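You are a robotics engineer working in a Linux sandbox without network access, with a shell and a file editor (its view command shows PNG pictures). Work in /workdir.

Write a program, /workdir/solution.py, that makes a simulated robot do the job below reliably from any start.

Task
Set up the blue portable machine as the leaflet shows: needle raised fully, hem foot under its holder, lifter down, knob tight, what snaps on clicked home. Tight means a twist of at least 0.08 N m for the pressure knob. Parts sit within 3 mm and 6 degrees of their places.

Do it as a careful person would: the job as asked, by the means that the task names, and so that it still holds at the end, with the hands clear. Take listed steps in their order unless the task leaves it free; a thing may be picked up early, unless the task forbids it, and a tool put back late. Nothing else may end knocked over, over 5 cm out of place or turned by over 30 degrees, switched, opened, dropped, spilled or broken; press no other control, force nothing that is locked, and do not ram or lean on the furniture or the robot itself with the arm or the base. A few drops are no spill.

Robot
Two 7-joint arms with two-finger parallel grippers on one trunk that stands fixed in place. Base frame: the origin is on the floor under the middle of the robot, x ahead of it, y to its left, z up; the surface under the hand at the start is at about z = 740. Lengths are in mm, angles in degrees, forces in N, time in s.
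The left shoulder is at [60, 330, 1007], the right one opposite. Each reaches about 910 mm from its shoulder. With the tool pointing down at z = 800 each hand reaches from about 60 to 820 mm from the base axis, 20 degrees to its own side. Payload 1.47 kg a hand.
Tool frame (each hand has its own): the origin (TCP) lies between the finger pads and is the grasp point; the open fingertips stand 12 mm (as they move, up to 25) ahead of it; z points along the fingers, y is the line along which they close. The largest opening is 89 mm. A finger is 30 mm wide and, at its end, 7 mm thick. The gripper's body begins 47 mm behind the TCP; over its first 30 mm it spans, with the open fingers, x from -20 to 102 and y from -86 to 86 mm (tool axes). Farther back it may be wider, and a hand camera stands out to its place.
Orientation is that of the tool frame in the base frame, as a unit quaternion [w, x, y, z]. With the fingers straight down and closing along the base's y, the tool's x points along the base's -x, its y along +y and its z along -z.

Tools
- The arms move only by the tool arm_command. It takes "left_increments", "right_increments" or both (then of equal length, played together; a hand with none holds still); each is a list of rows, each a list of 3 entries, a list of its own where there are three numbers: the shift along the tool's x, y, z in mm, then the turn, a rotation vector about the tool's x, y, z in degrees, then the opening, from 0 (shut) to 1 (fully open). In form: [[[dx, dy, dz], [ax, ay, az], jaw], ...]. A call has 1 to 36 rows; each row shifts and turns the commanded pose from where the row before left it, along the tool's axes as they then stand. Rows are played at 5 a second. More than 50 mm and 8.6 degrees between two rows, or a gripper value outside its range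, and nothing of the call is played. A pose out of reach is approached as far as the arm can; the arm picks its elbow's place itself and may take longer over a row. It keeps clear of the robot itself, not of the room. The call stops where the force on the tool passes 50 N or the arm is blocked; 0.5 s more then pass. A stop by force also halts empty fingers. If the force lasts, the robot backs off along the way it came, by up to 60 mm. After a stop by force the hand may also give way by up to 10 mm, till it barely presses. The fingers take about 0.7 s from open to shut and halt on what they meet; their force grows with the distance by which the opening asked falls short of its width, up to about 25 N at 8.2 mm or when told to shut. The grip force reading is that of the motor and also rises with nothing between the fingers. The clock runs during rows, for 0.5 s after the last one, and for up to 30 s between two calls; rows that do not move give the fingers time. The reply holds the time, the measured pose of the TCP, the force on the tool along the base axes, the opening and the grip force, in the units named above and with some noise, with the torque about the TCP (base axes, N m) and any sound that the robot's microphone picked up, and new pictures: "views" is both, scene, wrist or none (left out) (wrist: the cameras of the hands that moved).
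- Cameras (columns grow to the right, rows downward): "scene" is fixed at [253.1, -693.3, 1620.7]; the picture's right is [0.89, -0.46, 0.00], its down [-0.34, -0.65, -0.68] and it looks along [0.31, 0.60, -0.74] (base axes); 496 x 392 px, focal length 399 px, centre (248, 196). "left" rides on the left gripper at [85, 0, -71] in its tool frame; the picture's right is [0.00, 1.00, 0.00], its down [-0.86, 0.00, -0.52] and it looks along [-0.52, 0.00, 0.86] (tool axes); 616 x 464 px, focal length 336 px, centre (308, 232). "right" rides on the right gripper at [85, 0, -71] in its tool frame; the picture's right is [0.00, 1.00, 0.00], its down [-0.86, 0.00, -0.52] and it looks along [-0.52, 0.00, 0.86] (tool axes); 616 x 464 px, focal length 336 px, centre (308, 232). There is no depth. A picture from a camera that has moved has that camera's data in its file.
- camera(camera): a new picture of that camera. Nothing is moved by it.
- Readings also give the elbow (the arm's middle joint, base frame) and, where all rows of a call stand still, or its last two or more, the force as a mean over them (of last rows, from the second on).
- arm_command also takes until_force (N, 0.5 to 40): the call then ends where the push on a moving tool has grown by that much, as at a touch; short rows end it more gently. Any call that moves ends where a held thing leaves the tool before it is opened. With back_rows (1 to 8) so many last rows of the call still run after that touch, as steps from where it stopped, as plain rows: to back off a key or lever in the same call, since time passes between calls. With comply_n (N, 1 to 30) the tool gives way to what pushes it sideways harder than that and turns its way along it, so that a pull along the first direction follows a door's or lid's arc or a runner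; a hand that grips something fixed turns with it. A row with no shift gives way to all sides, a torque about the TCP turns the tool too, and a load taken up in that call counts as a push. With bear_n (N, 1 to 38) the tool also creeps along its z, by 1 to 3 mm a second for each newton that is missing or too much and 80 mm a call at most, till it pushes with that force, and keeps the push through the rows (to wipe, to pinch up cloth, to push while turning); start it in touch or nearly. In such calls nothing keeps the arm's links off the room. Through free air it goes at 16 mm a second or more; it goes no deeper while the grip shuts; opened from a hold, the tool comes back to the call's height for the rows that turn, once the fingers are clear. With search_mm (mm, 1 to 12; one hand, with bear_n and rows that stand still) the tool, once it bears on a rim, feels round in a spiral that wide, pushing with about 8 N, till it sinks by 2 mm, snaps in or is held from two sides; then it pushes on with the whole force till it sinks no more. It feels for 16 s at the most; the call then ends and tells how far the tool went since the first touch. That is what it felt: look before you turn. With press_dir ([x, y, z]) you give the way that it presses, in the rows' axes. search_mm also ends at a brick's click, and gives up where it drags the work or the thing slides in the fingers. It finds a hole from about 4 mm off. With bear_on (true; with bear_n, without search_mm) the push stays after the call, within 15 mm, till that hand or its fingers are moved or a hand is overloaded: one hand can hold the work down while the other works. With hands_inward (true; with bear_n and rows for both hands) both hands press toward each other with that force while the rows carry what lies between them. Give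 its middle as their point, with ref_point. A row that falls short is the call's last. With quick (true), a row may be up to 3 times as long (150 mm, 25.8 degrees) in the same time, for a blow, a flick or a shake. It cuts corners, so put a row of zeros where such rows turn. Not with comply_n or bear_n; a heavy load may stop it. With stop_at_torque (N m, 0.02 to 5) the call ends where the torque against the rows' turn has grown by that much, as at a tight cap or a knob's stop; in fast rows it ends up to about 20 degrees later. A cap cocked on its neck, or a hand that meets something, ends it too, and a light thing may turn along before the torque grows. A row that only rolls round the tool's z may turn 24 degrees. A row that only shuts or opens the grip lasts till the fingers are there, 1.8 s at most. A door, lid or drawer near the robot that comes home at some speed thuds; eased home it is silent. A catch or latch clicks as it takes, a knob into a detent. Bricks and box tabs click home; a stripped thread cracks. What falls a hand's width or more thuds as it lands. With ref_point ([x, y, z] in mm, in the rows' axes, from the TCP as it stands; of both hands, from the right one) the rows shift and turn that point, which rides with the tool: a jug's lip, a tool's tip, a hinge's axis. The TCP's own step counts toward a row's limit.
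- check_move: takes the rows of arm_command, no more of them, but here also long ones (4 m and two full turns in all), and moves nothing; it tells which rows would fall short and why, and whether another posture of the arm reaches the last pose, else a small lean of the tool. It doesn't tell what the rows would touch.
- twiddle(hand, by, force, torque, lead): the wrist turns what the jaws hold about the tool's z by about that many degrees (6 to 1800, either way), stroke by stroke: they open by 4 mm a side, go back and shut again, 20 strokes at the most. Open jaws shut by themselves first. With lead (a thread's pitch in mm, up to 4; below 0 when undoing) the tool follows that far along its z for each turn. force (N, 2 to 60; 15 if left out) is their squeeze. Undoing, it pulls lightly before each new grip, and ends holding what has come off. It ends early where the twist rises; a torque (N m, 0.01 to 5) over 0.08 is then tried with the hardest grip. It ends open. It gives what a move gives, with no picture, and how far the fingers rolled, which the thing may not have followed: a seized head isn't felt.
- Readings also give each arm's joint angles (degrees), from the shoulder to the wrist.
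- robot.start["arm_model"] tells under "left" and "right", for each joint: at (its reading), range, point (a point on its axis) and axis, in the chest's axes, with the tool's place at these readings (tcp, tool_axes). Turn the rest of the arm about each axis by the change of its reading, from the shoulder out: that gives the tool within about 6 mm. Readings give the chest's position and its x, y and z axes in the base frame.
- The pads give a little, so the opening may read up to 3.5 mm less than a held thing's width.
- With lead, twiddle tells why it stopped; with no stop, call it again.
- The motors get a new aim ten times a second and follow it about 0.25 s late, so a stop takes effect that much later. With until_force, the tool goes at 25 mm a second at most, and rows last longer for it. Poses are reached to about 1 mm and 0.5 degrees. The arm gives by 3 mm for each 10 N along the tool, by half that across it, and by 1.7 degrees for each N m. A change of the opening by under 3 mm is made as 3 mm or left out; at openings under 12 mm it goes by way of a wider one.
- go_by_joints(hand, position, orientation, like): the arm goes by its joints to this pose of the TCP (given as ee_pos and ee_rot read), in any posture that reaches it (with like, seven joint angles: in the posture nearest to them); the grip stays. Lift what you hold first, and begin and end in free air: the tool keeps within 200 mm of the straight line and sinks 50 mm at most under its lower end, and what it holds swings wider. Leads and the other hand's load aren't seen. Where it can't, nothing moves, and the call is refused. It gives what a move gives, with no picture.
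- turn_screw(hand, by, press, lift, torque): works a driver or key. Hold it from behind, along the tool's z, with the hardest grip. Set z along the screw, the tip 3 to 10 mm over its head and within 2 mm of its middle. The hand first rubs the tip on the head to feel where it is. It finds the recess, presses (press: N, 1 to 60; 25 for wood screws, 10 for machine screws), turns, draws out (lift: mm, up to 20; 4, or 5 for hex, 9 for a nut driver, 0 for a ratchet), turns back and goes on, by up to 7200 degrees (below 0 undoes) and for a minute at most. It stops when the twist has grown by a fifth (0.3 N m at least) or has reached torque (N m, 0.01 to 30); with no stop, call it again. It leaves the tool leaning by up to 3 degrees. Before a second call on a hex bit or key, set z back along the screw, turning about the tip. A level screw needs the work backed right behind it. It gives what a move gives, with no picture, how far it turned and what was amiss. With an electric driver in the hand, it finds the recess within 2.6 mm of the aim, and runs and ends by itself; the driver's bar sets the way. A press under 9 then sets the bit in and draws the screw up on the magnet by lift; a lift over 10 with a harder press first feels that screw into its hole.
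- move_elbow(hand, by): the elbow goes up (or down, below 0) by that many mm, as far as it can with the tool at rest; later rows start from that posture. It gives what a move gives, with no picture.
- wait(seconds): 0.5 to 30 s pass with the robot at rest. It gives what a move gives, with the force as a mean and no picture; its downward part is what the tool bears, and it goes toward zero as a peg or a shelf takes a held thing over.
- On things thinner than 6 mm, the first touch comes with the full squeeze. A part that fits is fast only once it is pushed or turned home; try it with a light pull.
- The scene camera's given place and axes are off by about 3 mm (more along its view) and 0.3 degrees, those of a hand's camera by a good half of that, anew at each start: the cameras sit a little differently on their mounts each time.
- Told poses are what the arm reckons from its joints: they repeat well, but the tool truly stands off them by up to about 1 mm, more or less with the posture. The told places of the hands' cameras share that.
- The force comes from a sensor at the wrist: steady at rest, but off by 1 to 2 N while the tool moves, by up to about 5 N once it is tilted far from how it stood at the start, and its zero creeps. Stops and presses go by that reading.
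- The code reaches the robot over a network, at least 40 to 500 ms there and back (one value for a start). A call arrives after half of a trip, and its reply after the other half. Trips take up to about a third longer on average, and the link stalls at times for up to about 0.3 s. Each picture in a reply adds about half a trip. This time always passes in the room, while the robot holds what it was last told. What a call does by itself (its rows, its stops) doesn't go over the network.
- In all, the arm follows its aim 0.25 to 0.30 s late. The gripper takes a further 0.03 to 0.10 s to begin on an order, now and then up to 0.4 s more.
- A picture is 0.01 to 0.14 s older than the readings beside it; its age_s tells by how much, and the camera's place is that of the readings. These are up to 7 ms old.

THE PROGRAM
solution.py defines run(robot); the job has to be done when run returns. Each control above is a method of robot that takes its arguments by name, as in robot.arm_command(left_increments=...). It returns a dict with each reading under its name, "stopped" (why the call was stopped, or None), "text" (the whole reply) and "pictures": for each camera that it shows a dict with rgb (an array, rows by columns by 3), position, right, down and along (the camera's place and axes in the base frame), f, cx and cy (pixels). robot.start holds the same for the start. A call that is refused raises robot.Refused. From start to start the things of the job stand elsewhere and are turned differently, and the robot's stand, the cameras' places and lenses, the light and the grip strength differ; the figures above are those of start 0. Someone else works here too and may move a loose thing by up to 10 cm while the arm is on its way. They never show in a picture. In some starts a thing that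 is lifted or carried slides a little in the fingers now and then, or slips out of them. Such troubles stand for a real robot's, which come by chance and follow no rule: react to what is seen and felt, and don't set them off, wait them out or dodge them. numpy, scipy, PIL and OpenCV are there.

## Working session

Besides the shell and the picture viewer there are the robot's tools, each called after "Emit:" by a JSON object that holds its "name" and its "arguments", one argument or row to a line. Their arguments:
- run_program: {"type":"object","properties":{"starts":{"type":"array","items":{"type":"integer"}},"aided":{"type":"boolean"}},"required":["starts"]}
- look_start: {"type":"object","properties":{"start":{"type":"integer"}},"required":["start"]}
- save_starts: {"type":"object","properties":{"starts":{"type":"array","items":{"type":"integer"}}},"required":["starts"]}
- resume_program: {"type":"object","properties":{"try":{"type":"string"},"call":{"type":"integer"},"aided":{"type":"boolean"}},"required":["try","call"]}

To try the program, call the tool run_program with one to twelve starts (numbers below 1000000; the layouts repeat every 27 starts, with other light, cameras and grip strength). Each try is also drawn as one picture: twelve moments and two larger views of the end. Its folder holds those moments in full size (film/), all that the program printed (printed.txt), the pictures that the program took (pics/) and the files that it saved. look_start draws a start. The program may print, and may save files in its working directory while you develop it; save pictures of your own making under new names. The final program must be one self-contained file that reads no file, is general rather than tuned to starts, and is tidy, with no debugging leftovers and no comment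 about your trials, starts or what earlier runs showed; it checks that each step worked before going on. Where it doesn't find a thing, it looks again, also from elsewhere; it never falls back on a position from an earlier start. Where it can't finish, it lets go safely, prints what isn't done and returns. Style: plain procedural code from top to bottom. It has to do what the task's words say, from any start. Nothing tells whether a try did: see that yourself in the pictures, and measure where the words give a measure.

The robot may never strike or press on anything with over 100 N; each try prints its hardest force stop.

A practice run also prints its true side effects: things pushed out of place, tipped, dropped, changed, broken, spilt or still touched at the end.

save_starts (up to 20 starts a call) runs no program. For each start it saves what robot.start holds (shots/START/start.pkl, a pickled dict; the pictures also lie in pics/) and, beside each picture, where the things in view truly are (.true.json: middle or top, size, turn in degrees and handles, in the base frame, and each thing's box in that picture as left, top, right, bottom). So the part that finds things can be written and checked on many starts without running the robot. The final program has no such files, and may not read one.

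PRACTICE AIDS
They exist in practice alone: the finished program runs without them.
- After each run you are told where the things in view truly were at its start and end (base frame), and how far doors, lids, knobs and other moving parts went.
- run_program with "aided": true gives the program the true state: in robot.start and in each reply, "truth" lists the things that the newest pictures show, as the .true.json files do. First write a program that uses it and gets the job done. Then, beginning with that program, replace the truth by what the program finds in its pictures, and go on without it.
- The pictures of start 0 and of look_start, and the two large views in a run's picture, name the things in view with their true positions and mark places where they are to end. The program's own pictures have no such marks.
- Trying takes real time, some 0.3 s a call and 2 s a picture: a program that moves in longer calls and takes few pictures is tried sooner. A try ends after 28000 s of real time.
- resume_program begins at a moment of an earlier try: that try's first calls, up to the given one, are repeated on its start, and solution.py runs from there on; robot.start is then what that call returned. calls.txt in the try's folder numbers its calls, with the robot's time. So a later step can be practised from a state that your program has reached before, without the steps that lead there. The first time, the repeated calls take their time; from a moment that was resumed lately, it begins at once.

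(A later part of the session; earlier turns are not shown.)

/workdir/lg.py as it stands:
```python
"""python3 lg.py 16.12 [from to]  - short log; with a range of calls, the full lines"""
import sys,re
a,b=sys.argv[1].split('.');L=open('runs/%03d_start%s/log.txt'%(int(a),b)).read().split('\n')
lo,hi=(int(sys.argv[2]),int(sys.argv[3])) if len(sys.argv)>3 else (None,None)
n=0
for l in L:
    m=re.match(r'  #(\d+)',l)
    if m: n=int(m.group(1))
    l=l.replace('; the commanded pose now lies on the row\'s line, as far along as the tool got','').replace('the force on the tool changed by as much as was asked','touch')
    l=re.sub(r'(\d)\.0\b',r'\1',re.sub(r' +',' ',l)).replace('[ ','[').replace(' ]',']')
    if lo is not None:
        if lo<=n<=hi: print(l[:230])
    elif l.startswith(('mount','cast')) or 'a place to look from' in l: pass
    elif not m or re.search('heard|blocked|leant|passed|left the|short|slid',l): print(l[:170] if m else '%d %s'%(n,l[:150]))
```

Emit:
{"name": "run_program", "arguments": {
  "starts": [5,9,17,11,18,19,27,31,33,34]
}}

```text
start 5: the program ran to its end; ended at 317 s after 190 calls; force stops 0; side effects: none; picture: runs/034_start5/film.png
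truly, at the start (base frame, mm): bobbin case middle [595.0, 240.0, 750.0], turned -90.0 degrees; wound bobbin middle [585.0, 170.0, 750.0], turned -90.0 degrees; bed extension middle [807.0, -261.0, 765.0], turned 73.0 degrees; rolled hem foot middle [519.0, 241.0, 758.0], turned -90.0 degrees; spool felt middle [457.0, -457.0, 754.0], turned -65.0 degrees; cotton reel middle [570.0, -405.0, 765.0], turned -65.0 degrees; spool felt middle [484.0, -516.0, 754.0], turned -65.0 degrees; cotton reel middle [597.0, -464.0, 765.0], turned -65.0 degrees; hook cover middle [479.0, 357.0, 746.0], turned 36.0 degrees; unwound bobbin middle [525.0, 170.0, 750.0], turned -90.0 degrees; pressure knob middle [637.0, 153.0, 752.0], turned -90.0 degrees; spool post middle [625.0, -380.0, 784.0], turned -65.0 degrees; spool cap middle [513.0, -431.0, 751.0], turned -65.0 degrees; spool post middle [646.0, -425.0, 784.0], turned -65.0 degrees; spool cap middle [540.0, -490.0, 751.0], turned -65.0 degrees; balance wheel middle [648.0, -289.0, 926.0], turned to -0.0 degrees (shut 0.0, open 200.0)
truly, at the end (base frame, mm): bed extension middle [807.0, -261.0, 765.0], turned 73.0 degrees; rolled hem foot middle [519.0, 241.0, 758.0], turned -90.0 degrees; spool felt middle [457.0, -457.0, 754.0], turned -65.0 degrees; cotton reel middle [570.0, -405.0, 765.0], turned -65.0 degrees; spool felt middle [484.0, -516.0, 754.0], turned -65.0 degrees; cotton reel middle [597.0, -464.0, 765.0], turned -65.0 degrees; hook cover middle [589.0, -15.0, 804.0], turned -89.0 degrees; unwound bobbin middle [525.0, 170.0, 750.0], turned -90.0 degrees; pressure knob middle [637.0, 153.0, 752.0], turned -90.0 degrees; spool post middle [625.0, -380.0, 784.0], turned -65.0 degrees; spool cap middle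 [513.0, -431.0, 751.0], turned -65.0 degrees; spool post middle [646.0, -425.0, 784.0], turned -65.0 degrees; spool cap middle [540.0, -490.0, 751.0], turned -65.0 degrees; balance wheel middle [648.0, -288.0, 926.0], turned to -0.0 degrees (shut 0.0, open 200.0); foot lifter middle [608.0, -76.0, 890.0], turned to 0.3 degrees (shut 0.0, open 50.0); portable machine middle [624.0, -95.0, 866.0], turned -89.0 degrees
truly, parts that move: balance wheel turns from 0 (shut) to 200 (open) degrees: -0 at the start, -0 to -0 on the way, -0 at the end; foot lifter turns from 0 (shut) to 50 (open) degrees: 0.1 at the start, 0.1 to 0.3 on the way, 0.3 at the end; foot holder slides from 0 (shut) to 9 (open) mm: 0 at the start, 0 to 0.1 on the way, 0.1 at the end; needle rod slides from -1 (shut) to 21 (open) mm: -0 at the start, -0 to -0 on the way, -0 at the end
Trying again: stopped (left hand): the held thing left the tool; the commanded pose is now the measured one
Trying again: the hook cover is not quite in its place
Trying again: the hook cover is not quite in its place
Trying again: the hook cover is not quite in its place
Trying again: the hook cover is not quite in its place
Trying again: the hook cover is not quite in its place
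Trying again: the hook cover is not quite in its place
Trying again: the hook cover is not quite in its place
Giving up: the hook cover is not quite in its place. Not done: hook cover, bed extension, empty bobbin, pressure knob, left spool post, right spool post, left felt, right felt, red reel, yellow reel, left spool cap, right spool cap, needle, hem foot, lifter.

start 9: the program ran to its end; ended at 1333 s after 865 calls; force stops 0; side effects: none; picture: runs/034_start9/film.png
truly, at the start (base frame, mm): bobbin case middle [578.0, 432.0, 750.0], turned -104.0 degrees; wound bobbin middle [552.0, 367.0, 750.0], turned -104.0 degrees; bed extension middle [453.0, 119.0, 765.0], turned 158.0 degrees; rolled hem foot middle [505.0, 451.0, 758.0], turned -104.0 degrees; spool felt middle [531.0, -228.0, 754.0], turned -94.0 degrees; cotton reel middle [656.0, -238.0, 765.0], turned -94.0 degrees; spool felt middle [526.0, -293.0, 754.0], turned -94.0 degrees; cotton reel middle [651.0, -302.0, 765.0], turned -94.0 degrees; hook cover middle [715.0, 449.0, 757.0], turned -141.0 degrees; unwound bobbin middle [494.0, 381.0, 750.0], turned -104.0 degrees; pressure knob middle [598.0, 338.0, 752.0], turned -104.0 degrees; spool post middle [716.0, -242.0, 784.0], turned -94.0 degrees; spool cap middle [593.0, -233.0, 751.0], turned -94.0 degrees; spool post middle [712.0, -292.0, 784.0], turned -94.0 degrees; spool cap middle [588.0, -298.0, 751.0], turned -94.0 degrees; brass bush middle [555.0, -627.0, 749.0], turned -90.0 degrees
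truly, at the end (base frame, mm): bed extension middle [677.0, 206.0, 777.0], turned -90.0 degrees; rolled hem foot middle [690.0, 136.0, 805.0], turned -89.0 degrees; cotton reel middle [699.0, 17.0, 1018.0], turned -84.0 degrees; cotton reel middle [699.0, -38.0, 1018.0], turned -73.0 degrees; hook cover middle [643.0, 135.0, 804.0], turned -90.0 degrees; unwound bobbin middle [693.0, -85.0, 986.0], turned 179.0 degrees; pressure knob middle [699.0, 139.0, 988.0], turned -136.0 degrees; spool cap middle [699.0, -37.0, 1047.0], turned -65.0 degrees; spool cap middle [699.0, 17.0, 1047.0], turned -48.0 degrees; balance wheel middle [698.0, -139.0, 926.0], turned to 99.3 degrees (shut 0.0, open 200.0); hook parts tray middle [580.0, 396.0, 748.0], turned -104.0 degrees; spool parts tray middle [617.0, -280.0, 748.0], turned -94.0 degrees; foot holder middle [700.0, 135.0, 832.0], slid to 9.0 (shut 0.0, open 9.0); foot lifter middle [677.0, 73.0, 855.0], turned to 49.9 degrees (shut 0.0, open 50.0)
truly, parts that move: balance wheel turns from 0 (shut) to 200 (open) degrees: -0 at the start, -0 to 99.3 on the way, 99.3 at the end; foot lifter turns from 0 (shut) to 50 (open) degrees: 0.1 at the start, 0.1 to 49.9 on the way, 49.9 at the end; needle rod slides from -1 (shut) to 21 (open) mm: -0 at the start, -0 to -0 on the way, -0 at the end; foot holder slides from 0 (shut) to 9 (open) mm: 0.1 at the start, 0.1 to 9 on the way, 9 at the end
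Trying again: the bed extension does not stay where it was seen
Trying again: the bed extension is not where it was seen

start 17: the program ran to its end; ended at 1311 s after 890 calls; force stops 0; side effects: none; picture: runs/034_start17/film.png
truly, at the start (base frame, mm): bobbin case middle [558.0, 367.0, 750.0], turned -102.0 degrees; wound bobbin middle [535.0, 300.0, 750.0], turned -102.0 degrees; bed extension middle [489.0, -32.0, 765.0], turned -126.0 degrees; rolled hem foot middle [485.0, 383.0, 758.0], turned -102.0 degrees; spool felt middle [576.0, -248.0, 754.0], turned -93.0 degrees; cotton reel middle [701.0, -254.0, 765.0], turned -93.0 degrees; spool felt middle [573.0, -313.0, 754.0], turned -93.0 degrees; cotton reel middle [698.0, -319.0, 765.0], turned -93.0 degrees; hook cover middle [664.0, 278.0, 756.0], turned 48.0 degrees; unwound bobbin middle [476.0, 312.0, 750.0], turned -102.0 degrees; pressure knob middle [582.0, 273.0, 752.0], turned -102.0 degrees; spool post middle [761.0, -257.0, 784.0], turned -93.0 degrees; spool cap middle [638.0, -251.0, 751.0], turned -93.0 degrees; spool post middle [759.0, -307.0, 784.0], turned -93.0 degrees; spool cap middle [635.0, -316.0, 751.0], turned -93.0 degrees; balance wheel middle [698.0, -189.0, 926.0], turned to -0.0 degrees (shut 0.0, open 200.0)
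truly, at the end (base frame, mm): bed extension middle [676.0, 156.0, 777.0], turned -90.0 degrees; rolled hem foot middle [689.0, 87.0, 805.0], turned -90.0 degrees; cotton reel middle [699.0, -32.0, 1018.0], turned -115.0 degrees; cotton reel middle [700.0, -87.0, 1018.0], turned -73.0 degrees; hook cover middle [642.0, 85.0, 804.0], turned -90.0 degrees; pressure knob middle [699.0, 89.0, 988.0], turned -131.0 degrees; spool cap middle [699.0, -87.0, 1047.0], turned -82.0 degrees; spool cap middle [699.0, -33.0, 1047.0], turned -69.0 degrees; balance wheel middle [698.0, -189.0, 926.0], turned to 99.2 degrees (shut 0.0, open 200.0); hook parts tray middle [561.0, 331.0, 748.0], turned -102.0 degrees; spool parts tray middle [663.0, -298.0, 748.0], turned -93.0 degrees
truly, parts that move: balance wheel turns from 0 (shut) to 200 (open) degrees: -0 at the start, -0 to 99.2 on the way, 99.2 at the end; foot lifter turns from 0 (shut) to 50 (open) degrees: 0.1 at the start, 0.1 to 49.9 on the way, 49.9 at the end; needle rod slides from -1 (shut) to 21 (open) mm: -0 at the start, -0 to -0 on the way, -0 at the end; foot holder slides from 0 (shut) to 9 (open) mm: 0 at the start, 0 to 9 on the way, 9 at the end

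start 11: the program ran to its end; ended at 1214 s after 826 calls; force stops 0; side effects: none; picture: runs/034_start11/film.png
truly, at the start (base frame, mm): bobbin case middle [573.0, 311.0, 750.0], turned -78.0 degrees; wound bobbin middle [578.0, 240.0, 750.0], turned -78.0 degrees; bed extension middle [443.0, -145.0, 765.0], turned -17.0 degrees; rolled hem foot middle [499.0, 296.0, 758.0], turned -78.0 degrees; spool felt middle [538.0, -335.0, 754.0], turned -119.0 degrees; cotton reel middle [647.0, -395.0, 765.0], turned -119.0 degrees; spool felt middle [506.0, -392.0, 754.0], turned -119.0 degrees; cotton reel middle [616.0, -452.0, 765.0], turned -119.0 degrees; hook cover middle [411.0, 365.0, 746.0], turned -83.0 degrees; unwound bobbin middle [519.0, 228.0, 750.0], turned -78.0 degrees; pressure knob middle [632.0, 235.0, 752.0], turned -78.0 degrees; spool post middle [700.0, -424.0, 784.0], turned -119.0 degrees; spool cap middle [592.0, -365.0, 751.0], turned -119.0 degrees; spool post middle [676.0, -467.0, 784.0], turned -119.0 degrees; spool cap middle [561.0, -422.0, 751.0], turned -119.0 degrees; balance wheel middle [648.0, -239.0, 926.0], turned to -0.0 degrees (shut 0.0, open 200.0)
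truly, at the end (base frame, mm): bed extension middle [626.0, 106.0, 777.0], turned -90.0 degrees; rolled hem foot middle [639.0, 36.0, 805.0], turned -94.0 degrees; spool felt middle [649.0, -83.0, 995.0], turned -106.0 degrees; cotton reel middle [649.0, -83.0, 1018.0], turned 170.0 degrees; spool felt middle [649.0, -137.0, 995.0], turned -33.0 degrees; cotton reel middle [648.0, -138.0, 1018.0], turned -79.0 degrees; hook cover middle [593.0, 35.0, 804.0], turned -90.0 degrees; unwound bobbin middle [642.0, -185.0, 986.0], turned -77.0 degrees; pressure knob middle [649.0, 39.0, 988.0], turned -126.0 degrees; spool post middle [648.0, -137.0, 1017.0], turned -91.0 degrees; spool cap middle [649.0, -83.0, 1047.0], turned -80.0 degrees; spool post middle [649.0, -83.0, 1017.0], turned -83.0 degrees; spool cap middle [648.0, -137.0, 1047.0], turned -122.0 degrees; balance wheel middle [647.0, -239.0, 926.0], turned to 99.1 degrees (shut 0.0, open 200.0); portable machine middle [626.0, -46.0, 866.0], turned -90.0 degrees; hook parts tray middle [590.0, 279.0, 748.0], turned -78.0 degrees
truly, parts that move: balance wheel turns from 0 (shut) to 200 (open) degrees: -0 at the start, -0 to 99.1 on the way, 99.1 at the end; foot lifter turns from 0 (shut) to 50 (open) degrees: 0.1 at the start, 0.1 to 49.9 on the way, 49.9 at the end; needle rod slides from -1 (shut) to 21 (open) mm: -0 at the start, -0 to -0 on the way, -0 at the end; foot holder slides from 0 (shut) to 9 (open) mm: 0 at the start, 0 to 0.1 on the way, 0.1 at the end

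start 18: the program ran to its end; ended at 2321 s after 1248 calls; force stops 0; side effects: none; picture: runs/034_start18/film.png
truly, at the start (base frame, mm): bobbin case middle [661.0, 230.0, 750.0], turned -89.0 degrees; wound bobbin middle [652.0, 160.0, 750.0], turned -89.0 degrees; bed extension middle [508.0, -218.0, 765.0], turned -119.0 degrees; rolled hem foot middle [585.0, 231.0, 758.0], turned -89.0 degrees; spool felt middle [626.0, -394.0, 754.0], turned -75.0 degrees; cotton reel middle [746.0, -362.0, 765.0], turned -75.0 degrees; spool felt middle [642.0, -457.0, 754.0], turned -75.0 degrees; cotton reel middle [763.0, -425.0, 765.0], turned -75.0 degrees; hook cover middle [595.0, 351.0, 746.0], turned -165.0 degrees; unwound bobbin middle [592.0, 160.0, 750.0], turned -89.0 degrees; pressure knob middle [704.0, 144.0, 752.0], turned -89.0 degrees; spool post middle [805.0, -347.0, 784.0], turned -75.0 degrees; spool cap middle [686.0, -378.0, 751.0], turned -75.0 degrees; spool post middle [817.0, -396.0, 784.0], turned -75.0 degrees; spool cap middle [702.0, -441.0, 751.0], turned -75.0 degrees; foot lifter middle [661.0, -76.0, 890.0], turned to 0.1 degrees (shut 0.0, open 50.0)
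truly, at the end (base frame, mm): bed extension middle [676.0, 56.0, 777.0], turned -90.0 degrees; cotton reel middle [700.0, -133.0, 1018.0], turned -116.0 degrees; cotton reel middle [701.0, -187.0, 1018.0], turned -75.0 degrees; hook cover middle [643.0, -15.0, 804.0], turned -90.0 degrees; unwound bobbin middle [694.0, -235.0, 986.0], turned -98.0 degrees; pressure knob middle [699.0, -11.0, 988.0], turned -72.0 degrees; spool cap middle [700.0, -187.0, 1047.0], turned -58.0 degrees; spool cap middle [700.0, -133.0, 1047.0], turned -30.0 degrees; balance wheel middle [699.0, -289.0, 926.0], turned to 99.0 degrees (shut 0.0, open 200.0); foot lifter middle [661.0, -77.0, 890.0], turned to 0.1 degrees (shut 0.0, open 50.0); portable machine middle [676.0, -96.0, 866.0], turned -90.0 degrees
truly, parts that move: foot lifter turns from 0 (shut) to 50 (open) degrees: 0.1 at the start, 0 to 1 on the way, 0.1 at the end; balance wheel turns from 0 (shut) to 200 (open) degrees: -0 at the start, -0 to 99 on the way, 99 at the end; needle rod slides from -1 (shut) to 21 (open) mm: -0 at the start, -0 to -0 on the way, -0 at the end; foot holder slides from 0 (shut) to 9 (open) mm: 0 at the start, 0 to 0.2 on the way, 0 at the end
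Trying again: the foot does not show in its place
Trying again: the hem foot is not to be seen
Trying again: no arm reaches the hem foot
Trying again: no arm reaches the hem foot
Trying again: no arm reaches the hem foot
Trying again: no arm reaches the hem foot
Trying again: no arm reaches the hem foot
Trying again: no arm reaches the hem foot
Giving up: no arm reaches the hem foot. Not done: hem foot, lifter.

start 19: the program ran to its end; ended at 1282 s after 856 calls; force stops 0; side effects: none; picture: runs/034_start19/film.png
truly, at the start (base frame, mm): bobbin case middle [499.0, 366.0, 750.0], turned -108.0 degrees; wound bobbin middle [469.0, 302.0, 750.0], turned -108.0 degrees; bed extension middle [458.0, -63.0, 765.0], turned -80.0 degrees; rolled hem foot middle [428.0, 390.0, 758.0], turned -108.0 degrees; spool felt middle [561.0, -351.0, 754.0], turned -69.0 degrees; cotton reel middle [678.0, -307.0, 765.0], turned -69.0 degrees; spool felt middle [584.0, -412.0, 754.0], turned -69.0 degrees; cotton reel middle [701.0, -368.0, 765.0], turned -69.0 degrees; hook cover middle [611.0, 308.0, 757.0], turned 150.0 degrees; unwound bobbin middle [412.0, 321.0, 750.0], turned -108.0 degrees; pressure knob middle [513.0, 270.0, 752.0], turned -108.0 degrees; spool post middle [734.0, -286.0, 784.0], turned -69.0 degrees; spool cap middle [619.0, -330.0, 751.0], turned -69.0 degrees; spool post middle [751.0, -333.0, 784.0], turned -69.0 degrees; spool cap middle [642.0, -390.0, 751.0], turned -69.0 degrees; balance wheel middle [648.0, -190.0, 926.0], turned to -0.0 degrees (shut 0.0, open 200.0)
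truly, at the end (base frame, mm): bed extension middle [627.0, 156.0, 777.0], turned -90.0 degrees; rolled hem foot middle [640.0, 86.0, 805.0], turned -90.0 degrees; spool felt middle [649.0, -87.0, 995.0], turned -75.0 degrees; cotton reel middle [650.0, -34.0, 1018.0], turned -85.0 degrees; cotton reel middle [650.0, -87.0, 1018.0], turned -84.0 degrees; hook cover middle [593.0, 85.0, 804.0], turned -90.0 degrees; unwound bobbin middle [642.0, -135.0, 986.0], turned 154.0 degrees; pressure knob middle [649.0, 89.0, 988.0], turned -125.0 degrees; spool cap middle [649.0, -87.0, 1047.0], turned -48.0 degrees; spool cap middle [649.0, -33.0, 1047.0], turned -39.0 degrees; balance wheel middle [647.0, -190.0, 926.0], turned to 99.2 degrees (shut 0.0, open 200.0); hook parts tray middle [498.0, 330.0, 748.0], turned -108.0 degrees; foot holder middle [650.0, 85.0, 832.0], slid to 9.0 (shut 0.0, open 9.0); foot lifter middle [627.0, 23.0, 855.0], turned to 50.0 degrees (shut 0.0, open 50.0); portable machine middle [626.0, 4.0, 866.0], turned -90.0 degrees; spool parts tray middle [661.0, -362.0, 748.0], turned -69.0 degrees
truly, parts that move: balance wheel turns from 0 (shut) to 200 (open) degrees: -0 at the start, -0 to 99.2 on the way, 99.2 at the end; foot lifter turns from 0 (shut) to 50 (open) degrees: 0.1 at the start, 0.1 to 50 on the way, 50 at the end; needle rod slides from -1 (shut) to 21 (open) mm: -0 at the start, -0 to -0 on the way, -0 at the end; foot holder slides from 0 (shut) to 9 (open) mm: 0 at the start, 0 to 9 on the way, 9 at the end
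Trying again: the yellow reel does not stay where it was seen
Trying again: the yellow reel is not where it was seen

start 27: the program ran to its end; ended at 1671 s after 1000 calls; force stops 0; side effects: none; picture: runs/034_start27/film.png
truly, at the start (base frame, mm): bobbin case middle [637.0, 330.0, 750.0], turned -69.0 degrees; wound bobbin middle [652.0, 260.0, 750.0], turned -69.0 degrees; bed extension middle [412.0, -81.0, 765.0], turned 164.0 degrees; rolled hem foot middle [566.0, 304.0, 758.0], turned -69.0 degrees; spool felt middle [559.0, -401.0, 754.0], turned -67.0 degrees; cotton reel middle [675.0, -353.0, 765.0], turned -67.0 degrees; spool felt middle [584.0, -461.0, 754.0], turned -67.0 degrees; cotton reel middle [700.0, -413.0, 765.0], turned -67.0 degrees; hook cover middle [853.0, 69.0, 746.0], turned -155.0 degrees; unwound bobbin middle [596.0, 239.0, 750.0], turned -69.0 degrees; pressure knob middle [707.0, 263.0, 752.0], turned -69.0 degrees; spool post middle [730.0, -330.0, 784.0], turned -67.0 degrees; spool cap middle [616.0, -377.0, 751.0], turned -67.0 degrees; spool post middle [749.0, -376.0, 784.0], turned -67.0 degrees; spool cap middle [641.0, -437.0, 751.0], turned -67.0 degrees; balance wheel middle [698.0, -239.0, 926.0], turned to -0.0 degrees (shut 0.0, open 200.0)
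truly, at the end (base frame, mm): bed extension middle [677.0, 106.0, 777.0], turned -90.0 degrees; rolled hem foot middle [690.0, 36.0, 805.0], turned -92.0 degrees; cotton reel middle [699.0, -83.0, 1018.0], turned -78.0 degrees; cotton reel middle [700.0, -137.0, 1018.0], turned -24.0 degrees; hook cover middle [643.0, 35.0, 804.0], turned -90.0 degrees; unwound bobbin middle [693.0, -185.0, 986.0], turned -83.0 degrees; pressure knob middle [699.0, 39.0, 988.0], turned -58.0 degrees; spool cap middle [699.0, -137.0, 1047.0], turned -50.0 degrees; spool cap middle [699.0, -83.0, 1047.0], turned -109.0 degrees; balance wheel middle [698.0, -239.0, 926.0], turned to 99.7 degrees (shut 0.0, open 200.0); portable machine middle [676.0, -46.0, 866.0], turned -90.0 degrees; hook parts tray middle [659.0, 300.0, 748.0], turned -69.0 degrees
truly, parts that move: balance wheel turns from 0 (shut) to 200 (open) degrees: -0 at the start, -0 to 99.7 on the way, 99.7 at the end; foot lifter turns from 0 (shut) to 50 (open) degrees: 0.1 at the start, 0.1 to 49.9 on the way, 49.9 at the end; needle rod slides from -1 (shut) to 21 (open) mm: -0 at the start, -0 to -0 on the way, -0 at the end; foot holder slides from 0 (shut) to 9 (open) mm: 0 at the start, 0 to 0.1 on the way, 0.1 at the end
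Trying again: stopped (right hand): the held thing left the tool; the commanded pose is now the measured one
Trying again: the left spool cap does not stay where it was seen
Trying again: the left spool cap is not where it was seen

start 31: the program ran to its end; ended at 3550 s after 1580 calls; force stops 0; side effects: none; picture: runs/034_start31/film.png
truly, at the start (base frame, mm): bobbin case middle [595.0, 290.0, 750.0], turned -90.0 degrees; wound bobbin middle [585.0, 220.0, 750.0], turned -90.0 degrees; bed extension middle [432.0, 64.0, 765.0], turned 171.0 degrees; rolled hem foot middle [519.0, 291.0, 758.0], turned -90.0 degrees; spool felt middle [510.0, -363.0, 754.0], turned -99.0 degrees; cotton reel middle [634.0, -383.0, 765.0], turned -99.0 degrees; spool felt middle [500.0, -427.0, 754.0], turned -99.0 degrees; cotton reel middle [624.0, -447.0, 765.0], turned -99.0 degrees; hook cover middle [317.0, 171.0, 746.0], turned 162.0 degrees; unwound bobbin middle [525.0, 220.0, 750.0], turned -90.0 degrees; pressure knob middle [637.0, 203.0, 752.0], turned -90.0 degrees; spool post middle [693.0, -392.0, 784.0], turned -99.0 degrees; spool cap middle [572.0, -373.0, 751.0], turned -99.0 degrees; spool post middle [685.0, -442.0, 784.0], turned -99.0 degrees; spool cap middle [561.0, -437.0, 751.0], turned -99.0 degrees; foot lifter middle [611.0, -27.0, 890.0], turned to 0.1 degrees (shut 0.0, open 50.0)
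truly, at the end (base frame, mm): bed extension middle [629.0, 106.0, 777.0], turned -91.0 degrees; rolled hem foot middle [593.0, 50.0, 804.0], turned -118.0 degrees; cotton reel middle [649.0, -82.0, 1018.0], turned -96.0 degrees; spool felt middle [649.0, -136.0, 995.0], turned -11.0 degrees; cotton reel middle [650.0, -137.0, 1018.0], turned -60.0 degrees; hook cover middle [594.0, 36.0, 804.0], turned -90.0 degrees; unwound bobbin middle [642.0, -185.0, 986.0], turned -79.0 degrees; pressure knob middle [651.0, 39.0, 988.0], turned -74.0 degrees; spool cap middle [649.0, -137.0, 1047.0], turned -31.0 degrees; spool cap middle [649.0, -83.0, 1047.0], turned -16.0 degrees; balance wheel middle [647.0, -239.0, 926.0], turned to 98.3 degrees (shut 0.0, open 200.0); foot lifter middle [612.0, -26.0, 890.0], turned to 0.5 degrees (shut 0.0, open 50.0); portable machine middle [627.0, -46.0, 866.0], turned -91.0 degrees; hook parts tray middle [605.0, 255.0, 748.0], turned -90.0 degrees; spool parts tray middle [591.0, -422.0, 748.0], turned -99.0 degrees
truly, parts that move: foot lifter turns from 0 (shut) to 50 (open) degrees: 0.1 at the start, 0.1 to 0.6 on the way, 0.5 at the end; balance wheel turns from 0 (shut) to 200 (open) degrees: -0 at the start, -0 to 98.4 on the way, 98.3 at the end; needle rod slides from -1 (shut) to 21 (open) mm: -0 at the start, -0 to 20 on the way, 20 at the end; foot holder slides from 0 (shut) to 9 (open) mm: 0 at the start, 0 to 0.1 on the way, 0.1 at the end
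Trying again: something is in the way under the holder
Trying again: the hem foot is not to be seen
Trying again: the hem foot is not to be seen
Trying again: the hem foot is not to be seen
Trying again: the hem foot is not to be seen
Trying again: the hem foot is not to be seen
Trying again: the hem foot is not to be seen
Trying again: the hem foot is not to be seen
Giving up: the hem foot is not to be seen. Not done: hem foot, lifter.

start 33: the program ran to its end; ended at 1322 s after 893 calls; force stops 0; side effects: none; picture: runs/034_start33/film.png
truly, at the start (base frame, mm): bobbin case middle [564.0, 325.0, 750.0], turned -82.0 degrees; wound bobbin middle [564.0, 255.0, 750.0], turned -82.0 degrees; bed extension middle [426.0, -125.0, 765.0], turned 164.0 degrees; rolled hem foot middle [489.0, 316.0, 758.0], turned -82.0 degrees; spool felt middle [442.0, -397.0, 754.0], turned -70.0 degrees; cotton reel middle [559.0, -353.0, 765.0], turned -70.0 degrees; spool felt middle [465.0, -458.0, 754.0], turned -70.0 degrees; cotton reel middle [582.0, -414.0, 765.0], turned -70.0 degrees; hook cover middle [421.0, 35.0, 746.0], turned 2.0 degrees; unwound bobbin middle [504.0, 246.0, 750.0], turned -82.0 degrees; pressure knob middle [618.0, 245.0, 752.0], turned -82.0 degrees; spool post middle [616.0, -332.0, 784.0], turned -70.0 degrees; spool cap middle [500.0, -375.0, 751.0], turned -70.0 degrees; spool post middle [633.0, -379.0, 784.0], turned -70.0 degrees; spool cap middle [523.0, -436.0, 751.0], turned -70.0 degrees; balance wheel middle [648.0, -239.0, 926.0], turned to -0.0 degrees (shut 0.0, open 200.0)
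truly, at the end (base frame, mm): bed extension middle [626.0, 106.0, 777.0], turned -90.0 degrees; rolled hem foot middle [640.0, 36.0, 805.0], turned -90.0 degrees; cotton reel middle [649.0, -82.0, 1018.0], turned -53.0 degrees; spool felt middle [649.0, -136.0, 995.0], turned -79.0 degrees; cotton reel middle [649.0, -137.0, 1018.0], turned -47.0 degrees; hook cover middle [593.0, 35.0, 804.0], turned -90.0 degrees; unwound bobbin middle [643.0, -185.0, 986.0], turned -179.0 degrees; pressure knob middle [649.0, 39.0, 988.0], turned -130.0 degrees; spool cap middle [649.0, -137.0, 1047.0], turned -104.0 degrees; spool cap middle [649.0, -83.0, 1047.0], turned 11.0 degrees; balance wheel middle [648.0, -239.0, 926.0], turned to 98.9 degrees (shut 0.0, open 200.0); spool parts tray middle [542.0, -408.0, 748.0], turned -70.0 degrees; hook parts tray middle [579.0, 292.0, 748.0], turned -82.0 degrees; portable machine middle [626.0, -46.0, 866.0], turned -90.0 degrees; foot lifter middle [627.0, -26.0, 855.0], turned to 49.9 degrees (shut 0.0, open 50.0)
truly, parts that move: balance wheel turns from 0 (shut) to 200 (open) degrees: -0 at the start, -0 to 98.9 on the way, 98.9 at the end; foot lifter turns from 0 (shut) to 50 (open) degrees: 0.1 at the start, 0.1 to 49.9 on the way, 49.9 at the end; needle rod slides from -1 (shut) to 21 (open) mm: -0 at the start, -0 to -0 on the way, -0 at the end; foot holder slides from 0 (shut) to 9 (open) mm: 0 at the start, 0 to 0.1 on the way, 0.1 at the end
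Trying again: the right spool cap is not where it was seen
Trying again: the jaws did not shut on the hem foot
Trying again: the hem foot is not where it was seen

start 34: the program ran to its end; ended at 1303 s after 866 calls; force stops 0; side effects: none; picture: runs/034_start34/film.png
truly, at the start (base frame, mm): bobbin case middle [533.0, 311.0, 750.0], turned -109.0 degrees; wound bobbin middle [501.0, 248.0, 750.0], turned -109.0 degrees; bed extension middle [390.0, -143.0, 765.0], turned -151.0 degrees; rolled hem foot middle [462.0, 336.0, 758.0], turned -109.0 degrees; spool felt middle [555.0, -400.0, 754.0], turned -70.0 degrees; cotton reel middle [673.0, -358.0, 765.0], turned -70.0 degrees; spool felt middle [577.0, -462.0, 754.0], turned -70.0 degrees; cotton reel middle [694.0, -419.0, 765.0], turned -70.0 degrees; hook cover middle [437.0, 117.0, 746.0], turned -99.0 degrees; unwound bobbin middle [444.0, 267.0, 750.0], turned -109.0 degrees; pressure knob middle [545.0, 215.0, 752.0], turned -109.0 degrees; spool post middle [729.0, -338.0, 784.0], turned -70.0 degrees; spool cap middle [613.0, -379.0, 751.0], turned -70.0 degrees; spool post middle [746.0, -385.0, 784.0], turned -70.0 degrees; spool cap middle [635.0, -441.0, 751.0], turned -70.0 degrees; foot lifter middle [611.0, -27.0, 890.0], turned to 0.1 degrees (shut 0.0, open 50.0)
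truly, at the end (base frame, mm): bed extension middle [626.0, 106.0, 777.0], turned -90.0 degrees; rolled hem foot middle [639.0, 36.0, 805.0], turned -90.0 degrees; spool felt middle [648.0, -137.0, 995.0], turned -74.0 degrees; cotton reel middle [647.0, -82.0, 1018.0], turned -86.0 degrees; spool felt middle [647.0, -83.0, 995.0], turned -86.0 degrees; cotton reel middle [647.0, -137.0, 1018.0], turned -36.0 degrees; hook cover middle [592.0, 35.0, 804.0], turned -90.0 degrees; unwound bobbin middle [641.0, -185.0, 986.0], turned 173.0 degrees; pressure knob middle [648.0, 39.0, 988.0], turned -121.0 degrees; spool post middle [648.0, -137.0, 1017.0], turned -77.0 degrees; spool cap middle [648.0, -137.0, 1047.0], turned -32.0 degrees; spool post middle [648.0, -83.0, 1017.0], turned 25.0 degrees; balance wheel middle [646.0, -240.0, 926.0], turned to 98.3 degrees (shut 0.0, open 200.0); hook parts tray middle [531.0, 275.0, 748.0], turned -109.0 degrees; portable machine middle [625.0, -46.0, 866.0], turned -90.0 degrees; foot lifter middle [626.0, -27.0, 855.0], turned to 49.9 degrees (shut 0.0, open 50.0)
truly, parts that move: foot lifter turns from 0 (shut) to 50 (open) degrees: 0.1 at the start, 0.1 to 49.9 on the way, 49.9 at the end; balance wheel turns from 0 (shut) to 200 (open) degrees: -0 at the start, -0 to 98.3 on the way, 98.3 at the end; needle rod slides from -1 (shut) to 21 (open) mm: -0 at the start, -0 to -0 on the way, -0 at the end; foot holder slides from 0 (shut) to 9 (open) mm: 0 at the start, 0 to 0.1 on the way, 0.1 at the end
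```

```bash
cd /workdir && python3 lg.py 34.5 | sed -n '/fit hook cover/,$p' | head -50; python3 lg.py 34.18 | sed -n '/fit hem foot/,$p' | head -50 | cut -c1-170
```

```text
100 ===== fit hook cover call 100 t 162 cpu 25
105 begin_at the hook cover 0.2s ('left', 'cost 56', 'head 126 lean 48', [19, 42, -3, 85, -24, 94, 149])
107 notice 1.4s cover(479,357,738|126 0.81)
107 locate cover [479.9 357.5 740. -0. -0. 125.7] 0.94 
110 locate cover [479.9 357.4 740. -0. 0. 125.9] 0.81 
 #122 t200 l [499. 329.6 979.] F [0.1 -0.4 -0.3] tz 0.01 w 0 stopped (left hand): the held thing left the tool
122 begin_at the place of the hook cover 0.5s stopped (left hand): the held thing left the tool; the commanded pose is now the measured one
122 !! Trying again: stopped (left hand): the held thing left the tool; the commanded pose is now the measured one
123  OTHER POSTURE [19, -4, -7, 125, 66, 19, -24] [21, -6, -5, 131, 149, -31, -126] [27, -6, -11, 131, 147, -32, -124]
127 notice 4.7s bobbin(525,170,743|0 0.99 ) cover(445,307,740|78 0.80) foot(519,240,756|2 0.74) knob(637,152,743|0 0.68)
129 begin_at the hook cover 0.2s ('left', 'cost 80', 'head 78 lean 51', [46, 46, -2, 102, 137, -72, -29])
131 notice 1.4s cover(445,306,740|77 0.83)
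131 locate cover [446.1 307.8 740.9 -2.7 3.1 78.] 0.94 
134 locate cover [446. 307.1 740. 0. -0. 77.8] 0.87 
142 begin_at the place of the hook cover 0.2s ('left', 'cost 50', 'head 0 lean 51', [60, 38, 1, 107, 92, -44, -46])
144 held moved [0.4 0.1 0.1 0.4 -0. -0.4] 0.88
144 marks [1.7 -1.4 0.8 -0.1] 0.88 M [594.3 -15.4 740.8] -0.15
147 held moved [-0. 0.1 0.1 0.3 -0. 0.1] 0.91
154  height 7.2
155  height 3.3
157  height 0.5
159  height 0.4
159  height 0.4
163 begin_at the place of the hook cover 0.1s ('left', 'cost 95', 'head 0 lean 51', [58, 39, 3, 106, 92, -45, -46])
165 inspect [-2.9 -0.2 2. 0. -1.3 0.7] 0.84
 #169 t294 l [582.6 -16.2 829.2] F [-1.5 0.1 3.2] tz -0.02 w 0 until_force=28 heard: snap | stopped in row 14 (left hand): touch
171 pressed 28
171 begin_at the place of the hook cover 0.1s ('left', 'cost 59', 'head 0 lean 51', [58, 39, 3, 105, 93, -45, -48])
173 inspect [-2.9 -0.2 2. -0.3 -0.9 0.9] 0.79
173 NOT FITTED hook cover [-2.9 -0.2 2. -0.3 -0.9 0.9] clicks 1
173 !! Trying again: the hook cover is not quite in its place
173 begin_at the place of the hook cover 0.1s ('left', 'cost 90', 'head 0 lean 51', [58, 39, 3, 105, 93, -46, -48])
175 inspect [-3. -0.2 2.1 -0.1 -1.1 0.9] 0.77
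175 NOT FITTED hook cover [-3. -0.2 2.1 -0.1 -1.1 0.9] clicks 1
175 !! Trying again: the hook cover is not quite in its place
175 begin_at the place of the hook cover 0.1s ('left', 'cost 162', 'head 0 lean 51', [58, 39, 3, 105, 93, -46, -48])
177 inspect [-3.2 -0.2 2.2 -0.3 -1.4 0.8] 0.79
177 NOT FITTED hook cover [-3.2 -0.2 2.2 -0.3 -1.4 0.8] clicks 1
177 !! Trying again: the hook cover is not quite in its place
177 begin_at the place of the hook cover 0.1s ('left', 'cost 217', 'head 0 lean 51', [58, 39, 3, 105, 93, -46, -48])
179 inspect [-3.2 -0.2 2.1 -0.2 -1.5 0.8] 0.87
179 NOT FITTED hook cover [-3.2 -0.2 2.1 -0.2 -1.5 0.8] clicks 1
179 !! Trying again: the hook cover is not quite in its place
179 begin_at the place of the hook cover 0.1s ('left', 'cost 184', 'head 0 lean 51', [58, 39, 3, 105, 93, -46, -48])
181 inspect [-3.2 -0.2 2.2 -0.3 -1.4 0.8] 0.81
181 NOT FITTED hook cover [-3.2 -0.2 2.2 -0.3 -1.4 0.8] clicks 1
181 !! Trying again: the hook cover is not quite in its place
181 begin_at the place of the hook cover 0.1s ('left', 'cost 131', 'head 0 lean 51', [58, 39, 3, 105, 93, -46, -48])
183 inspect [-3.1 -0.2 2.2 -0.2 -1.2 0.8] 0.80
183 NOT FITTED hook cover [-3.1 -0.2 2.2 -0.2 -1.2 0.8] clicks 1
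786 ===== fit hem foot call 786 t 1252 cpu 70
790 begin_at the hem foot 0.6s ('right', 'cost 89', 'head 1 lean 69', [58, 51, 11, 88, -100, 63, 134])
792 notice 2.1s foot(586,229,754|1 0.83)
792 locate foot [584.9 229.5 756. 0. 0. 1.4] 0.77 
795 locate foot [585. 229.5 756. 0. 0. 1.4] 0.77 
808 begin_at the place of the hem foot 0.2s ('right', 'cost 73', 'head 0 lean 69', [39, 28, 0, 118, -125, 45, 150])
810 held moved [0.1 0. -0.5 -0. 0. -0.] 0.84
810 marks [2.8 -1.2 0.5 -0.3] 0.80 M [643.5 -15.5 740.5] 0.31
813 held moved [0.5 0. -0.9 -0.1 0.1 -0.] 0.77
813 marks [-0.2 0.4 0.4 -0.1] 0.64 M [643.3 -14.9 740.4] 0.20
826 begin_at the place of the hem foot 0.1s ('right', 'cost 69', 'head 0 lean 69', [38, 28, 1, 118, -126, 46, 150])
828 marks [0.3 -0.2 0.8 -0.1] 0.87 M [643.7 -15. 740.8] 0.10
828 foot offset [-2.5 0.5 0. 0. 0. 0.]
843 begin_at the place of the hem foot 0.1s ('right', 'cost 69', 'head 0 lean 69', [36, 28, 2, 118, -126, 46, 150])
845 marks [-0.1 -0. 0.7 -0.1] 0.86 M [643.6 -15. 740.7] 0.02
845 foot offset [2. -3. 0. 0. 0. 0.]
861 begin_at the place of the hem foot 0.1s ('right', 'cost 69', 'head 0 lean 69', [37, 28, 2, 118, -126, 46, 151])
863 marks [0. -0.2 0.7 -0.] 0.82 M [643.6 -15.1 740.7] -0.01
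863 foot offset the foot does not show in its place
863 !! Trying again: the foot does not show in its place
870 notice 3.9s 
875 notice 3.9s 
878 notice 3.6s 
881 notice 2.4s 
884 notice 2.5s 
888 notice 4.1s 
893 notice 4.2s 
898 notice 4.2s 
902 notice 4.3s 
905 notice 4.5s 
909 notice 5.5s 
913 notice 5.6s 
917 notice 5.6s 
922 notice 3.4s 
926 notice 3.6s 
931 notice 5.5s 
937 notice 5.2s 
942 notice 5.0s 
946 notice 4.7s 
949 notice 5.0s 
949 !! Trying again: the hem foot is not to be seen
953 notice 4.0s 
957 notice 3.8s 
960 notice 3.8s 
964 notice 2.8s foot(821,106,755|-80 0.47)
970 notice 1.1s 
975 notice 2.7s 
980 notice 4.2s 
985 notice 4.1s 
989 notice 4.1s 
```

```bash
cd /workdir && python3 lg.py 34.31 | sed -n '/fit hem foot/,$p' | head -30 | cut -c1-170;  python3 lg.py 34.33 | sed -n '/fit hem foot/,$p' | head -30 | cut -c1-170; python3 lg.py 34.27 | grep -B6 -A12 "held thing" | head -50 | cut -c1-170
```

```text
817 ===== fit hem foot call 817 t 1467 cpu 82
821 begin_at the hem foot 0.7s ('right', 'cost 107', 'head 0 lean 69', [90, 60, -24, 76, -67, 52, 126])
823 notice 2.1s foot(520,290,753|1 0.80)
823 locate foot [518.3 290.5 756. -0. 0. 1.] 0.77 
826 locate foot [518.7 290.4 756. -0. 0. 1.1] 0.78 
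841 begin_at the place of the hem foot 0.3s ('right', 'cost 80', 'head 0 lean 69', [40, 28, 8, 118, -116, 53, 146])
843 held moved [4.1 0. 1.7 -0. -6. -0.] 0.89
843 marks [0.5 -2. 0. -0.3] 0.81 M [592.8 35.3 740.] -0.29
846 held moved [7.9 0. -15.9 0. -16. 0.] 0.87
846 marks [-0. -0.2 0.2 -0.1] 0.74 M [592.8 35.2 740.2] -0.39
 #854 t1529 r [563.5 36.7 849.3] F [-0.5 -0.6 1.] tz -0.02 w 0 until_force=10 stopped in row 7 (right hand): the held thing left the tool
854 !! Trying again: something is in the way under the holder
860 notice 5.3s 
863 notice 4.8s 
868 notice 4.5s 
872 notice 4.4s 
876 notice 3.3s 
879 notice 2.7s 
884 notice 4.3s 
890 notice 3.8s 
895 notice 3.9s 
899 notice 4.2s 
902 notice 4.3s 
906 notice 4.9s 
907  OTHER POSTURE [6, -43, -2, 138, -4, 54, 6] [-20, 8, 14, 124, 40, 35, -82] [-14, 8, 8, 124, 42, 35, -83]
910 notice 5.3s 
914 notice 5.4s 
919 notice 3.7s 
923 notice 3.6s 
928 notice 5.1s 
804 ===== fit hem foot call 804 t 1204 cpu 80
809 begin_at the hem foot 0.8s ('right', 'cost 122', 'head 8 lean 68', [58, 58, 28, 83, -108, 74, 130])
811 notice 2.3s foot(488,315,754|8 0.85)
811 locate foot [487.3 314.9 756. -0. 0. 8.4] 0.80 
814 locate foot [487.6 314.9 756. -0. 0. 8.6] 0.74 
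 #823 t1230 r [471.6 312.5 780.4] F [-0.4 -0.3 1.] tz 0.01 w 0 stopped in row 2 (right hand): the held thing left the tool
827 !! Trying again: the jaws did not shut on the hem foot
828 begin_at the hem foot 0.3s ('right', 'cost 116', 'head 8 lean 66', [59, 57, 26, 84, -107, 73, 131])
830 notice 2.2s foot(496,307,752|38 0.77)
830 !! Trying again: the hem foot is not where it was seen
832 begin_at the hem foot 0.5s ('right', 'cost 168', 'head 38 lean 66', [50, 40, 14, 107, -142, 41, 150])
834 notice 2.4s foot(495,307,754|35 0.81)
834 locate foot [494.3 306.8 756. -0. 0. 35.6] 0.78 
837 locate foot [494.6 307.2 756. -0. 0. 36.] 0.79 
851 begin_at the place of the hem foot 0.3s ('right', 'cost 122', 'head 0 lean 67', [47, 27, -0, 118, -114, 47, 145])
853 held moved [0.3 0. 0. -0. 0. -0.] 0.89
853 marks [0.8 -2. -0.5 0.2] 0.86 M [592.2 34.7 739.5] 0.54
856 held moved [0.7 0. -0.6 -0. 0.2 -0.] 0.83
856 marks [0.2 0.1 -0.5 0.2] 0.86 M [592.4 34.6 739.5] 0.69
866 begin_at the place of the hem foot 0.1s ('right', 'cost 97', 'head 0 lean 67', [46, 27, 1, 118, -114, 47, 145])
868 marks [0.2 -0. -0.7 -0.1] 0.83 M [592.6 34.7 739.3] 0.58
868 foot offset [-1.5 0.5 0. 0. 0. 0.]
868 fitted hem foot [-1.5 0.5 0. 0. 0. 0.] clicks 6
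868 ===== lower_lifter call 868 t 1293 cpu 93
870 begin_at the lifter 0.6s ('right', 'cost 98', 'head 0 lean 92', [10, 24, 44, 142, -132, 92, 154])
 #877 t1309 r [579.7 -29.9 873.3] F [-0.6 -0.4 1.5] tz 0.01 w 0 until_force=15 heard: click
883 lifter 51
885 ===== END t 1322 cpu 93
885 
628 begin_at the left felt 1.0s ('right', 'cost 31', 'head -29 lean 40', [3, 16, 2, 150, 48, -29, -18])
630 notice 1.2s cap(616,-376,745|0 0.89) felt(560,-400,751|0 0.87) felt(585,-459,751|0 0.86) cap(638,-436,748|0 0.80) reel(699,-412,744|0 0.79 yellow)
630 locate felt [584.8 -459.7 752. 0. 0. 0.] 0.89 
633 locate felt [584.8 -459.8 752. 0. 0. 0.] 0.85 
644  refused [15, 3, -8, 154, 64, -24, -34] [17, -1, -2, 140, 33, 0, -4] it found no way there; nothing moved
648  OTHER POSTURE [20, -9, 11, 112, -31, 49, 55] [22, 9, 9, 98, -36, 46, 58] [20, -9, 11, 112, -31, 48, 55]
 #649 t1132 r [563.8 -109.8 1140.9] F [0.2 -0.1 -0.4] tz 0.01 w 0 heard: thud | stopped (right hand): the held thing left the tool
649 begin_at the place of the left felt 0.4s stopped (right hand): the held thing left the tool; the commanded pose is now the measured one
649 !! Trying again: stopped (right hand): the held thing left the tool; the commanded pose is now the measured one
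652 begin_at the left felt 0.6s ('right', 'cost 54', 'head 22 lean 40', [-46, 20, 7, 141, -86, -32, 30])
654 notice 1.1s felt(559,-400,750|0 0.88) cap(637,-436,748|0 0.77) cap(613,-378,748|0 0.76)
654 locate felt [559.4 -400.9 752. -0. 0. 0.] 0.89 
657 locate felt [559.8 -400.6 752. 0. -0. -0.] 0.72 
673 begin_at the place of the left felt 0.3s ('right', 'cost 43', 'head -38 lean 39', [42, 28, -6, 68, -37, 76, 82])
675 held moved [-2.6 -0. -0. 0. -0. 0.] 0.91
675 marks [-0.1 -0.7 -0.2 -0.1] 0.89 M [642.3 35.7 739.8] -0.00
678 held moved [-2.6 -0. -0.4 -0. 0. -0.] 0.91
685  height 65
687  height -0.1
687  height -0.1
690 begin_at the place of the left felt 0.1s ('right', 'cost 60', 'head -38 lean 40', [42, 29, -7, 67, -36, 76, 82])
```

```bash
cd /workdir && python3 lg.py 34.18 810 864 | cut -c1-190; cat tmp/m.py | head -20; ls runs/034_start18/dbg_* | tail -8
```

```text
 #810 P91 picture right w 11.9
held moved [0.1 0. -0.5 -0. 0. -0.] 0.84
marks [2.8 -1.2 0.5 -0.3] 0.80 M [643.5 -15.5 740.5] 0.31
 #811 t1290 r [641.2 -15.6 833.8] F [-0.2 0.1 0.] tz -0.01 w 11.9 
 #812 t1290 r [641. -15.5 834.2] F [-0.3 0.3 0.1] tz -0.00 w 11.9 
 #813 P92 picture right w 11.9
held moved [0.5 0. -0.9 -0.1 0.1 -0.] 0.77
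marks [-0.2 0.4 0.4 -0.1] 0.64 M [643.3 -14.9 740.4] 0.20
 #814 t1293 r [656.6 -13.9 828.1] F [0. 0.3 0.] tz -0.00 w 11.9 
 #815 t1294 r [657.2 -14.8 826.8] F [0. 0.7 0.2] tz -0.00 w 11.9 
 #816 t1295 r [656.6 -15.8 828.] F [-0.1 0.7 -0.3] tz -0.00 w 11.9 
 #817 t1296 r [657.2 -14.7 826.9] F [-0.3 0.4 0.1] tz -0.01 w 11.9 
 #818 t1298 r [656.3 -15.1 827.8] F [-0.5 0.6 -0.3] tz 0.01 w 11.9 
 #819 t1299 r [656.8 -14.1 826.6] F [-0.4 1.1 0.1] tz -0.00 w 11.9 
 #820 t1301 r [669.5 -15.9 827.2] F [-0.6 0.6 -0.1] tz -0.01 w 11.9 until_force=3 
 #821 t1302 r [668.6 -15.3 827.3] F [0. 0.6 -0.2] tz -0.01 w 11.9 
 #822 t1304 r [668.8 -15. 828.2] F [-0.3 1.3 -0.1] tz -0.00 w 11.9 
 #823 t1305 r [669.1 -14.8 827.3] F [-0.5 0.5 0.3] tz -0.00 w 11.9 
 #824 t1306 r [669.1 -14.9 827.4] F [-0.4 0.7 0.3] tz -0.00 w 14.8 
 #825 t1308 r [641. -15.1 833.9] F [-0.2 0.8 0.3] tz 0.01 w 14.8 
 #826 t1310 r [610.2 -15.6 849.8] F [-0.3 0.5 0.3] tz -0.00 w 14.8 
begin_at the place of the hem foot 0.1s ('right', 'cost 69', 'head 0 lean 69', [38, 28, 1, 118, -126, 46, 150])
 #827 t1311 r [610.7 -15.6 849.7] F [-0.3 0.8 0.1] tz -0.01 w 14.8 
 #828 P93 picture right w 14.8
marks [0.3 -0.2 0.8 -0.1] 0.87 M [643.7 -15. 740.8] 0.10
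foot offset [-2.5 0.5 0. 0. 0. 0.]
 #829 t1314 r [638.6 -14.4 831.4] F [-0.4 0.6 0.] tz -0.01 w 18 
 #830 t1315 r [657.3 -15.6 824.9] F [-0.7 0.7 0.4] tz -0.00 w 18 
 #831 t1316 r [656.1 -14.9 824.8] F [-0.4 0.4 0.2] tz -0.01 w 18 
 #832 t1317 r [656.1 -14.9 824.7] F [0.2 0.7 0.3] tz -0.00 w 18 
 #833 t1319 r [656.1 -14.8 824.8] F [-0.3 0.8 0.4] tz 0.00 w 18 
 #834 t1321 r [668.2 -15.2 824.4] F [-0.5 0.4 0.6] tz -0.00 w 18 until_force=3 
 #835 t1322 r [668.2 -15.1 824.6] F [-0.1 0.4 0.9] tz -0.01 w 10.4 
 #836 t1324 r [669.7 -14.6 824.7] F [-1. 0.8 2.7] tz -0.01 w 10.4 until_force=3 
 #837 t1325 r [669.8 -14.6 824.7] F [-0.4 1.1 2.9] tz -0.01 w 10.4 
 #838 t1326 r [671. -15.2 824.7] F [-1.3 1.1 2.7] tz -0.01 w 10.4 
 #839 t1327 r [670.7 -15.2 824.6] F [0.4 0.6 2.8] tz -0.03 w 10.4 
 #840 t1328 r [670.2 -14.8 824.5] F [0.9 0.7 2.8] tz -0.03 w 6.1 
 #841 t1330 r [669.1 -15.1 823.9] F [-0.5 1. 1.5] tz -0.01 w 14.8 
 #842 t1332 r [638.9 -14.5 831.3] F [-0.4 0.8 0.3] tz -0.01 w 14.8 
 #843 t1333 r [610.5 -16. 849.2] F [0.1 0.6 -0.3] tz -0.01 w 14.8 
begin_at the place of the hem foot 0.1s ('right', 'cost 69', 'head 0 lean 69', [36, 28, 2, 118, -126, 46, 150])
 #844 t1334 r [610.9 -15.6 850.] F [-0.5 0.7 -0.2] tz -0.00 w 14.8 
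 #845 P94 picture right w 14.8
marks [-0.1 -0. 0.7 -0.1] 0.86 M [643.6 -15. 740.7] 0.02
foot offset [2. -3. 0. 0. 0. 0.]
 #846 t1337 r [638.8 -15.1 831.4] F [-0.4 0.9 0.3] tz -0.01 w 22.9 
 #847 t1339 r [657.8 -16. 824.3] F [-0.2 0.4 0.1] tz -0.00 w 22.9 
 #848 t1340 r [658.5 -14.9 824.2] F [-0.2 0.7 0.1] tz -0.01 w 22.9 
 #849 t1341 r [657.3 -14.7 825.6] F [-0.3 0.7 0.3] tz 0.00 w 22.9 
 #850 t1342 r [658.3 -15.4 824.6] F [-0.1 1. -0.2] tz -0.00 w 22.9 
 #851 t1344 r [658.2 -15.2 824.5] F [0. 1. -0.1] tz -0.00 w 22.9 
 #852 t1346 r [669.2 -14.5 825.2] F [-0.2 0.6 0.1] tz -0.01 w 22.9 until_force=3 
 #853 t1347 r [670. -15.3 824.1] F [-0.3 1.1 0.3] tz -0.00 w 22.9 
 #854 t1348 r [669.9 -15.4 824.1] F [-0.5 0.5 0.2] tz -0.00 w 22.9 
 #855 t1349 r [670.5 -14.2 825.1] F [0. 0.8 0.1] tz -0.01 w 22.9 
 #856 t1351 r [669.6 -15.3 824.2] F [-0.2 0.7 0.] tz -0.01 w 22.9 
 #857 t1352 r [669.6 -15. 824.4] F [-0.5 0.6 -0.2] tz 0.00 w 22.9 
 #858 t1353 r [669.6 -14.9 824.3] F [-0.2 1.2 -0.2] tz -0.00 w 6.1 
 #859 t1355 r [669.6 -14.9 824.3] F [-0.2 0.7 -0.2] tz -0.00 w 14.8 
 #860 t1357 r [638.8 -14.9 832.1] F [-0.1 0.7 -0.1] tz -0.00 w 14.8 
 #861 t1358 r [610.9 -15.6 849.5] F [-0.1 0.7 0.] tz 0.00 w 14.8 
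begin_at the place of the hem foot 0.1s ('right', 'cost 69', 'head 0 lean 69', [37, 28, 2, 118, -126, 46, 151])
 #862 t1359 r [611. -15.4 849.9] F [-0.2 0.4 0.1] tz -0.01 w 14.8 
 #863 P95 picture right w 14.8
marks [0. -0.2 0.7 -0.] 0.82 M [643.6 -15.1 740.7] -0.01
foot offset the foot does not show in its place
!! Trying again: the foot does not show in its place
 #864 t1363 r [532.7 -59. 890.5] F [-0.7 0.9 -0.2] tz 0.00 w 14.8 travel 
import sys,cv2,numpy as np,glob
sys.path.insert(0,'/workdir')
from geo import tile
fs=[]
for a in sys.argv[2:]:
    r,pat=a.split(':'); x,y=r.split('.')
    for p in pat.split(','):
        fs+=sorted(glob.glob('/workdir/runs/%03d_start%s/dbg_%s*.jpg'%(int(x),y,p)))
ims=[cv2.imread(f) for f in fs]
n=int(sys.argv[1]); 
while len(ims)%n: ims.append(np.zeros_like(ims[0]))
cv2.imwrite('/workdir/tmp/o.png',np.vstack([np.hstack(ims[i:i+n]) for i in range(0,len(ims),n)]))
print(len(fs))
runs/034_start18/dbg_090_loc.jpg
runs/034_start18/dbg_091_held.jpg
runs/034_start18/dbg_091_marks.jpg
runs/034_start18/dbg_092_held.jpg
runs/034_start18/dbg_092_marks.jpg
runs/034_start18/dbg_093_marks.jpg
runs/034_start18/dbg_094_marks.jpg
runs/034_start18/dbg_095_marks.jpg
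```

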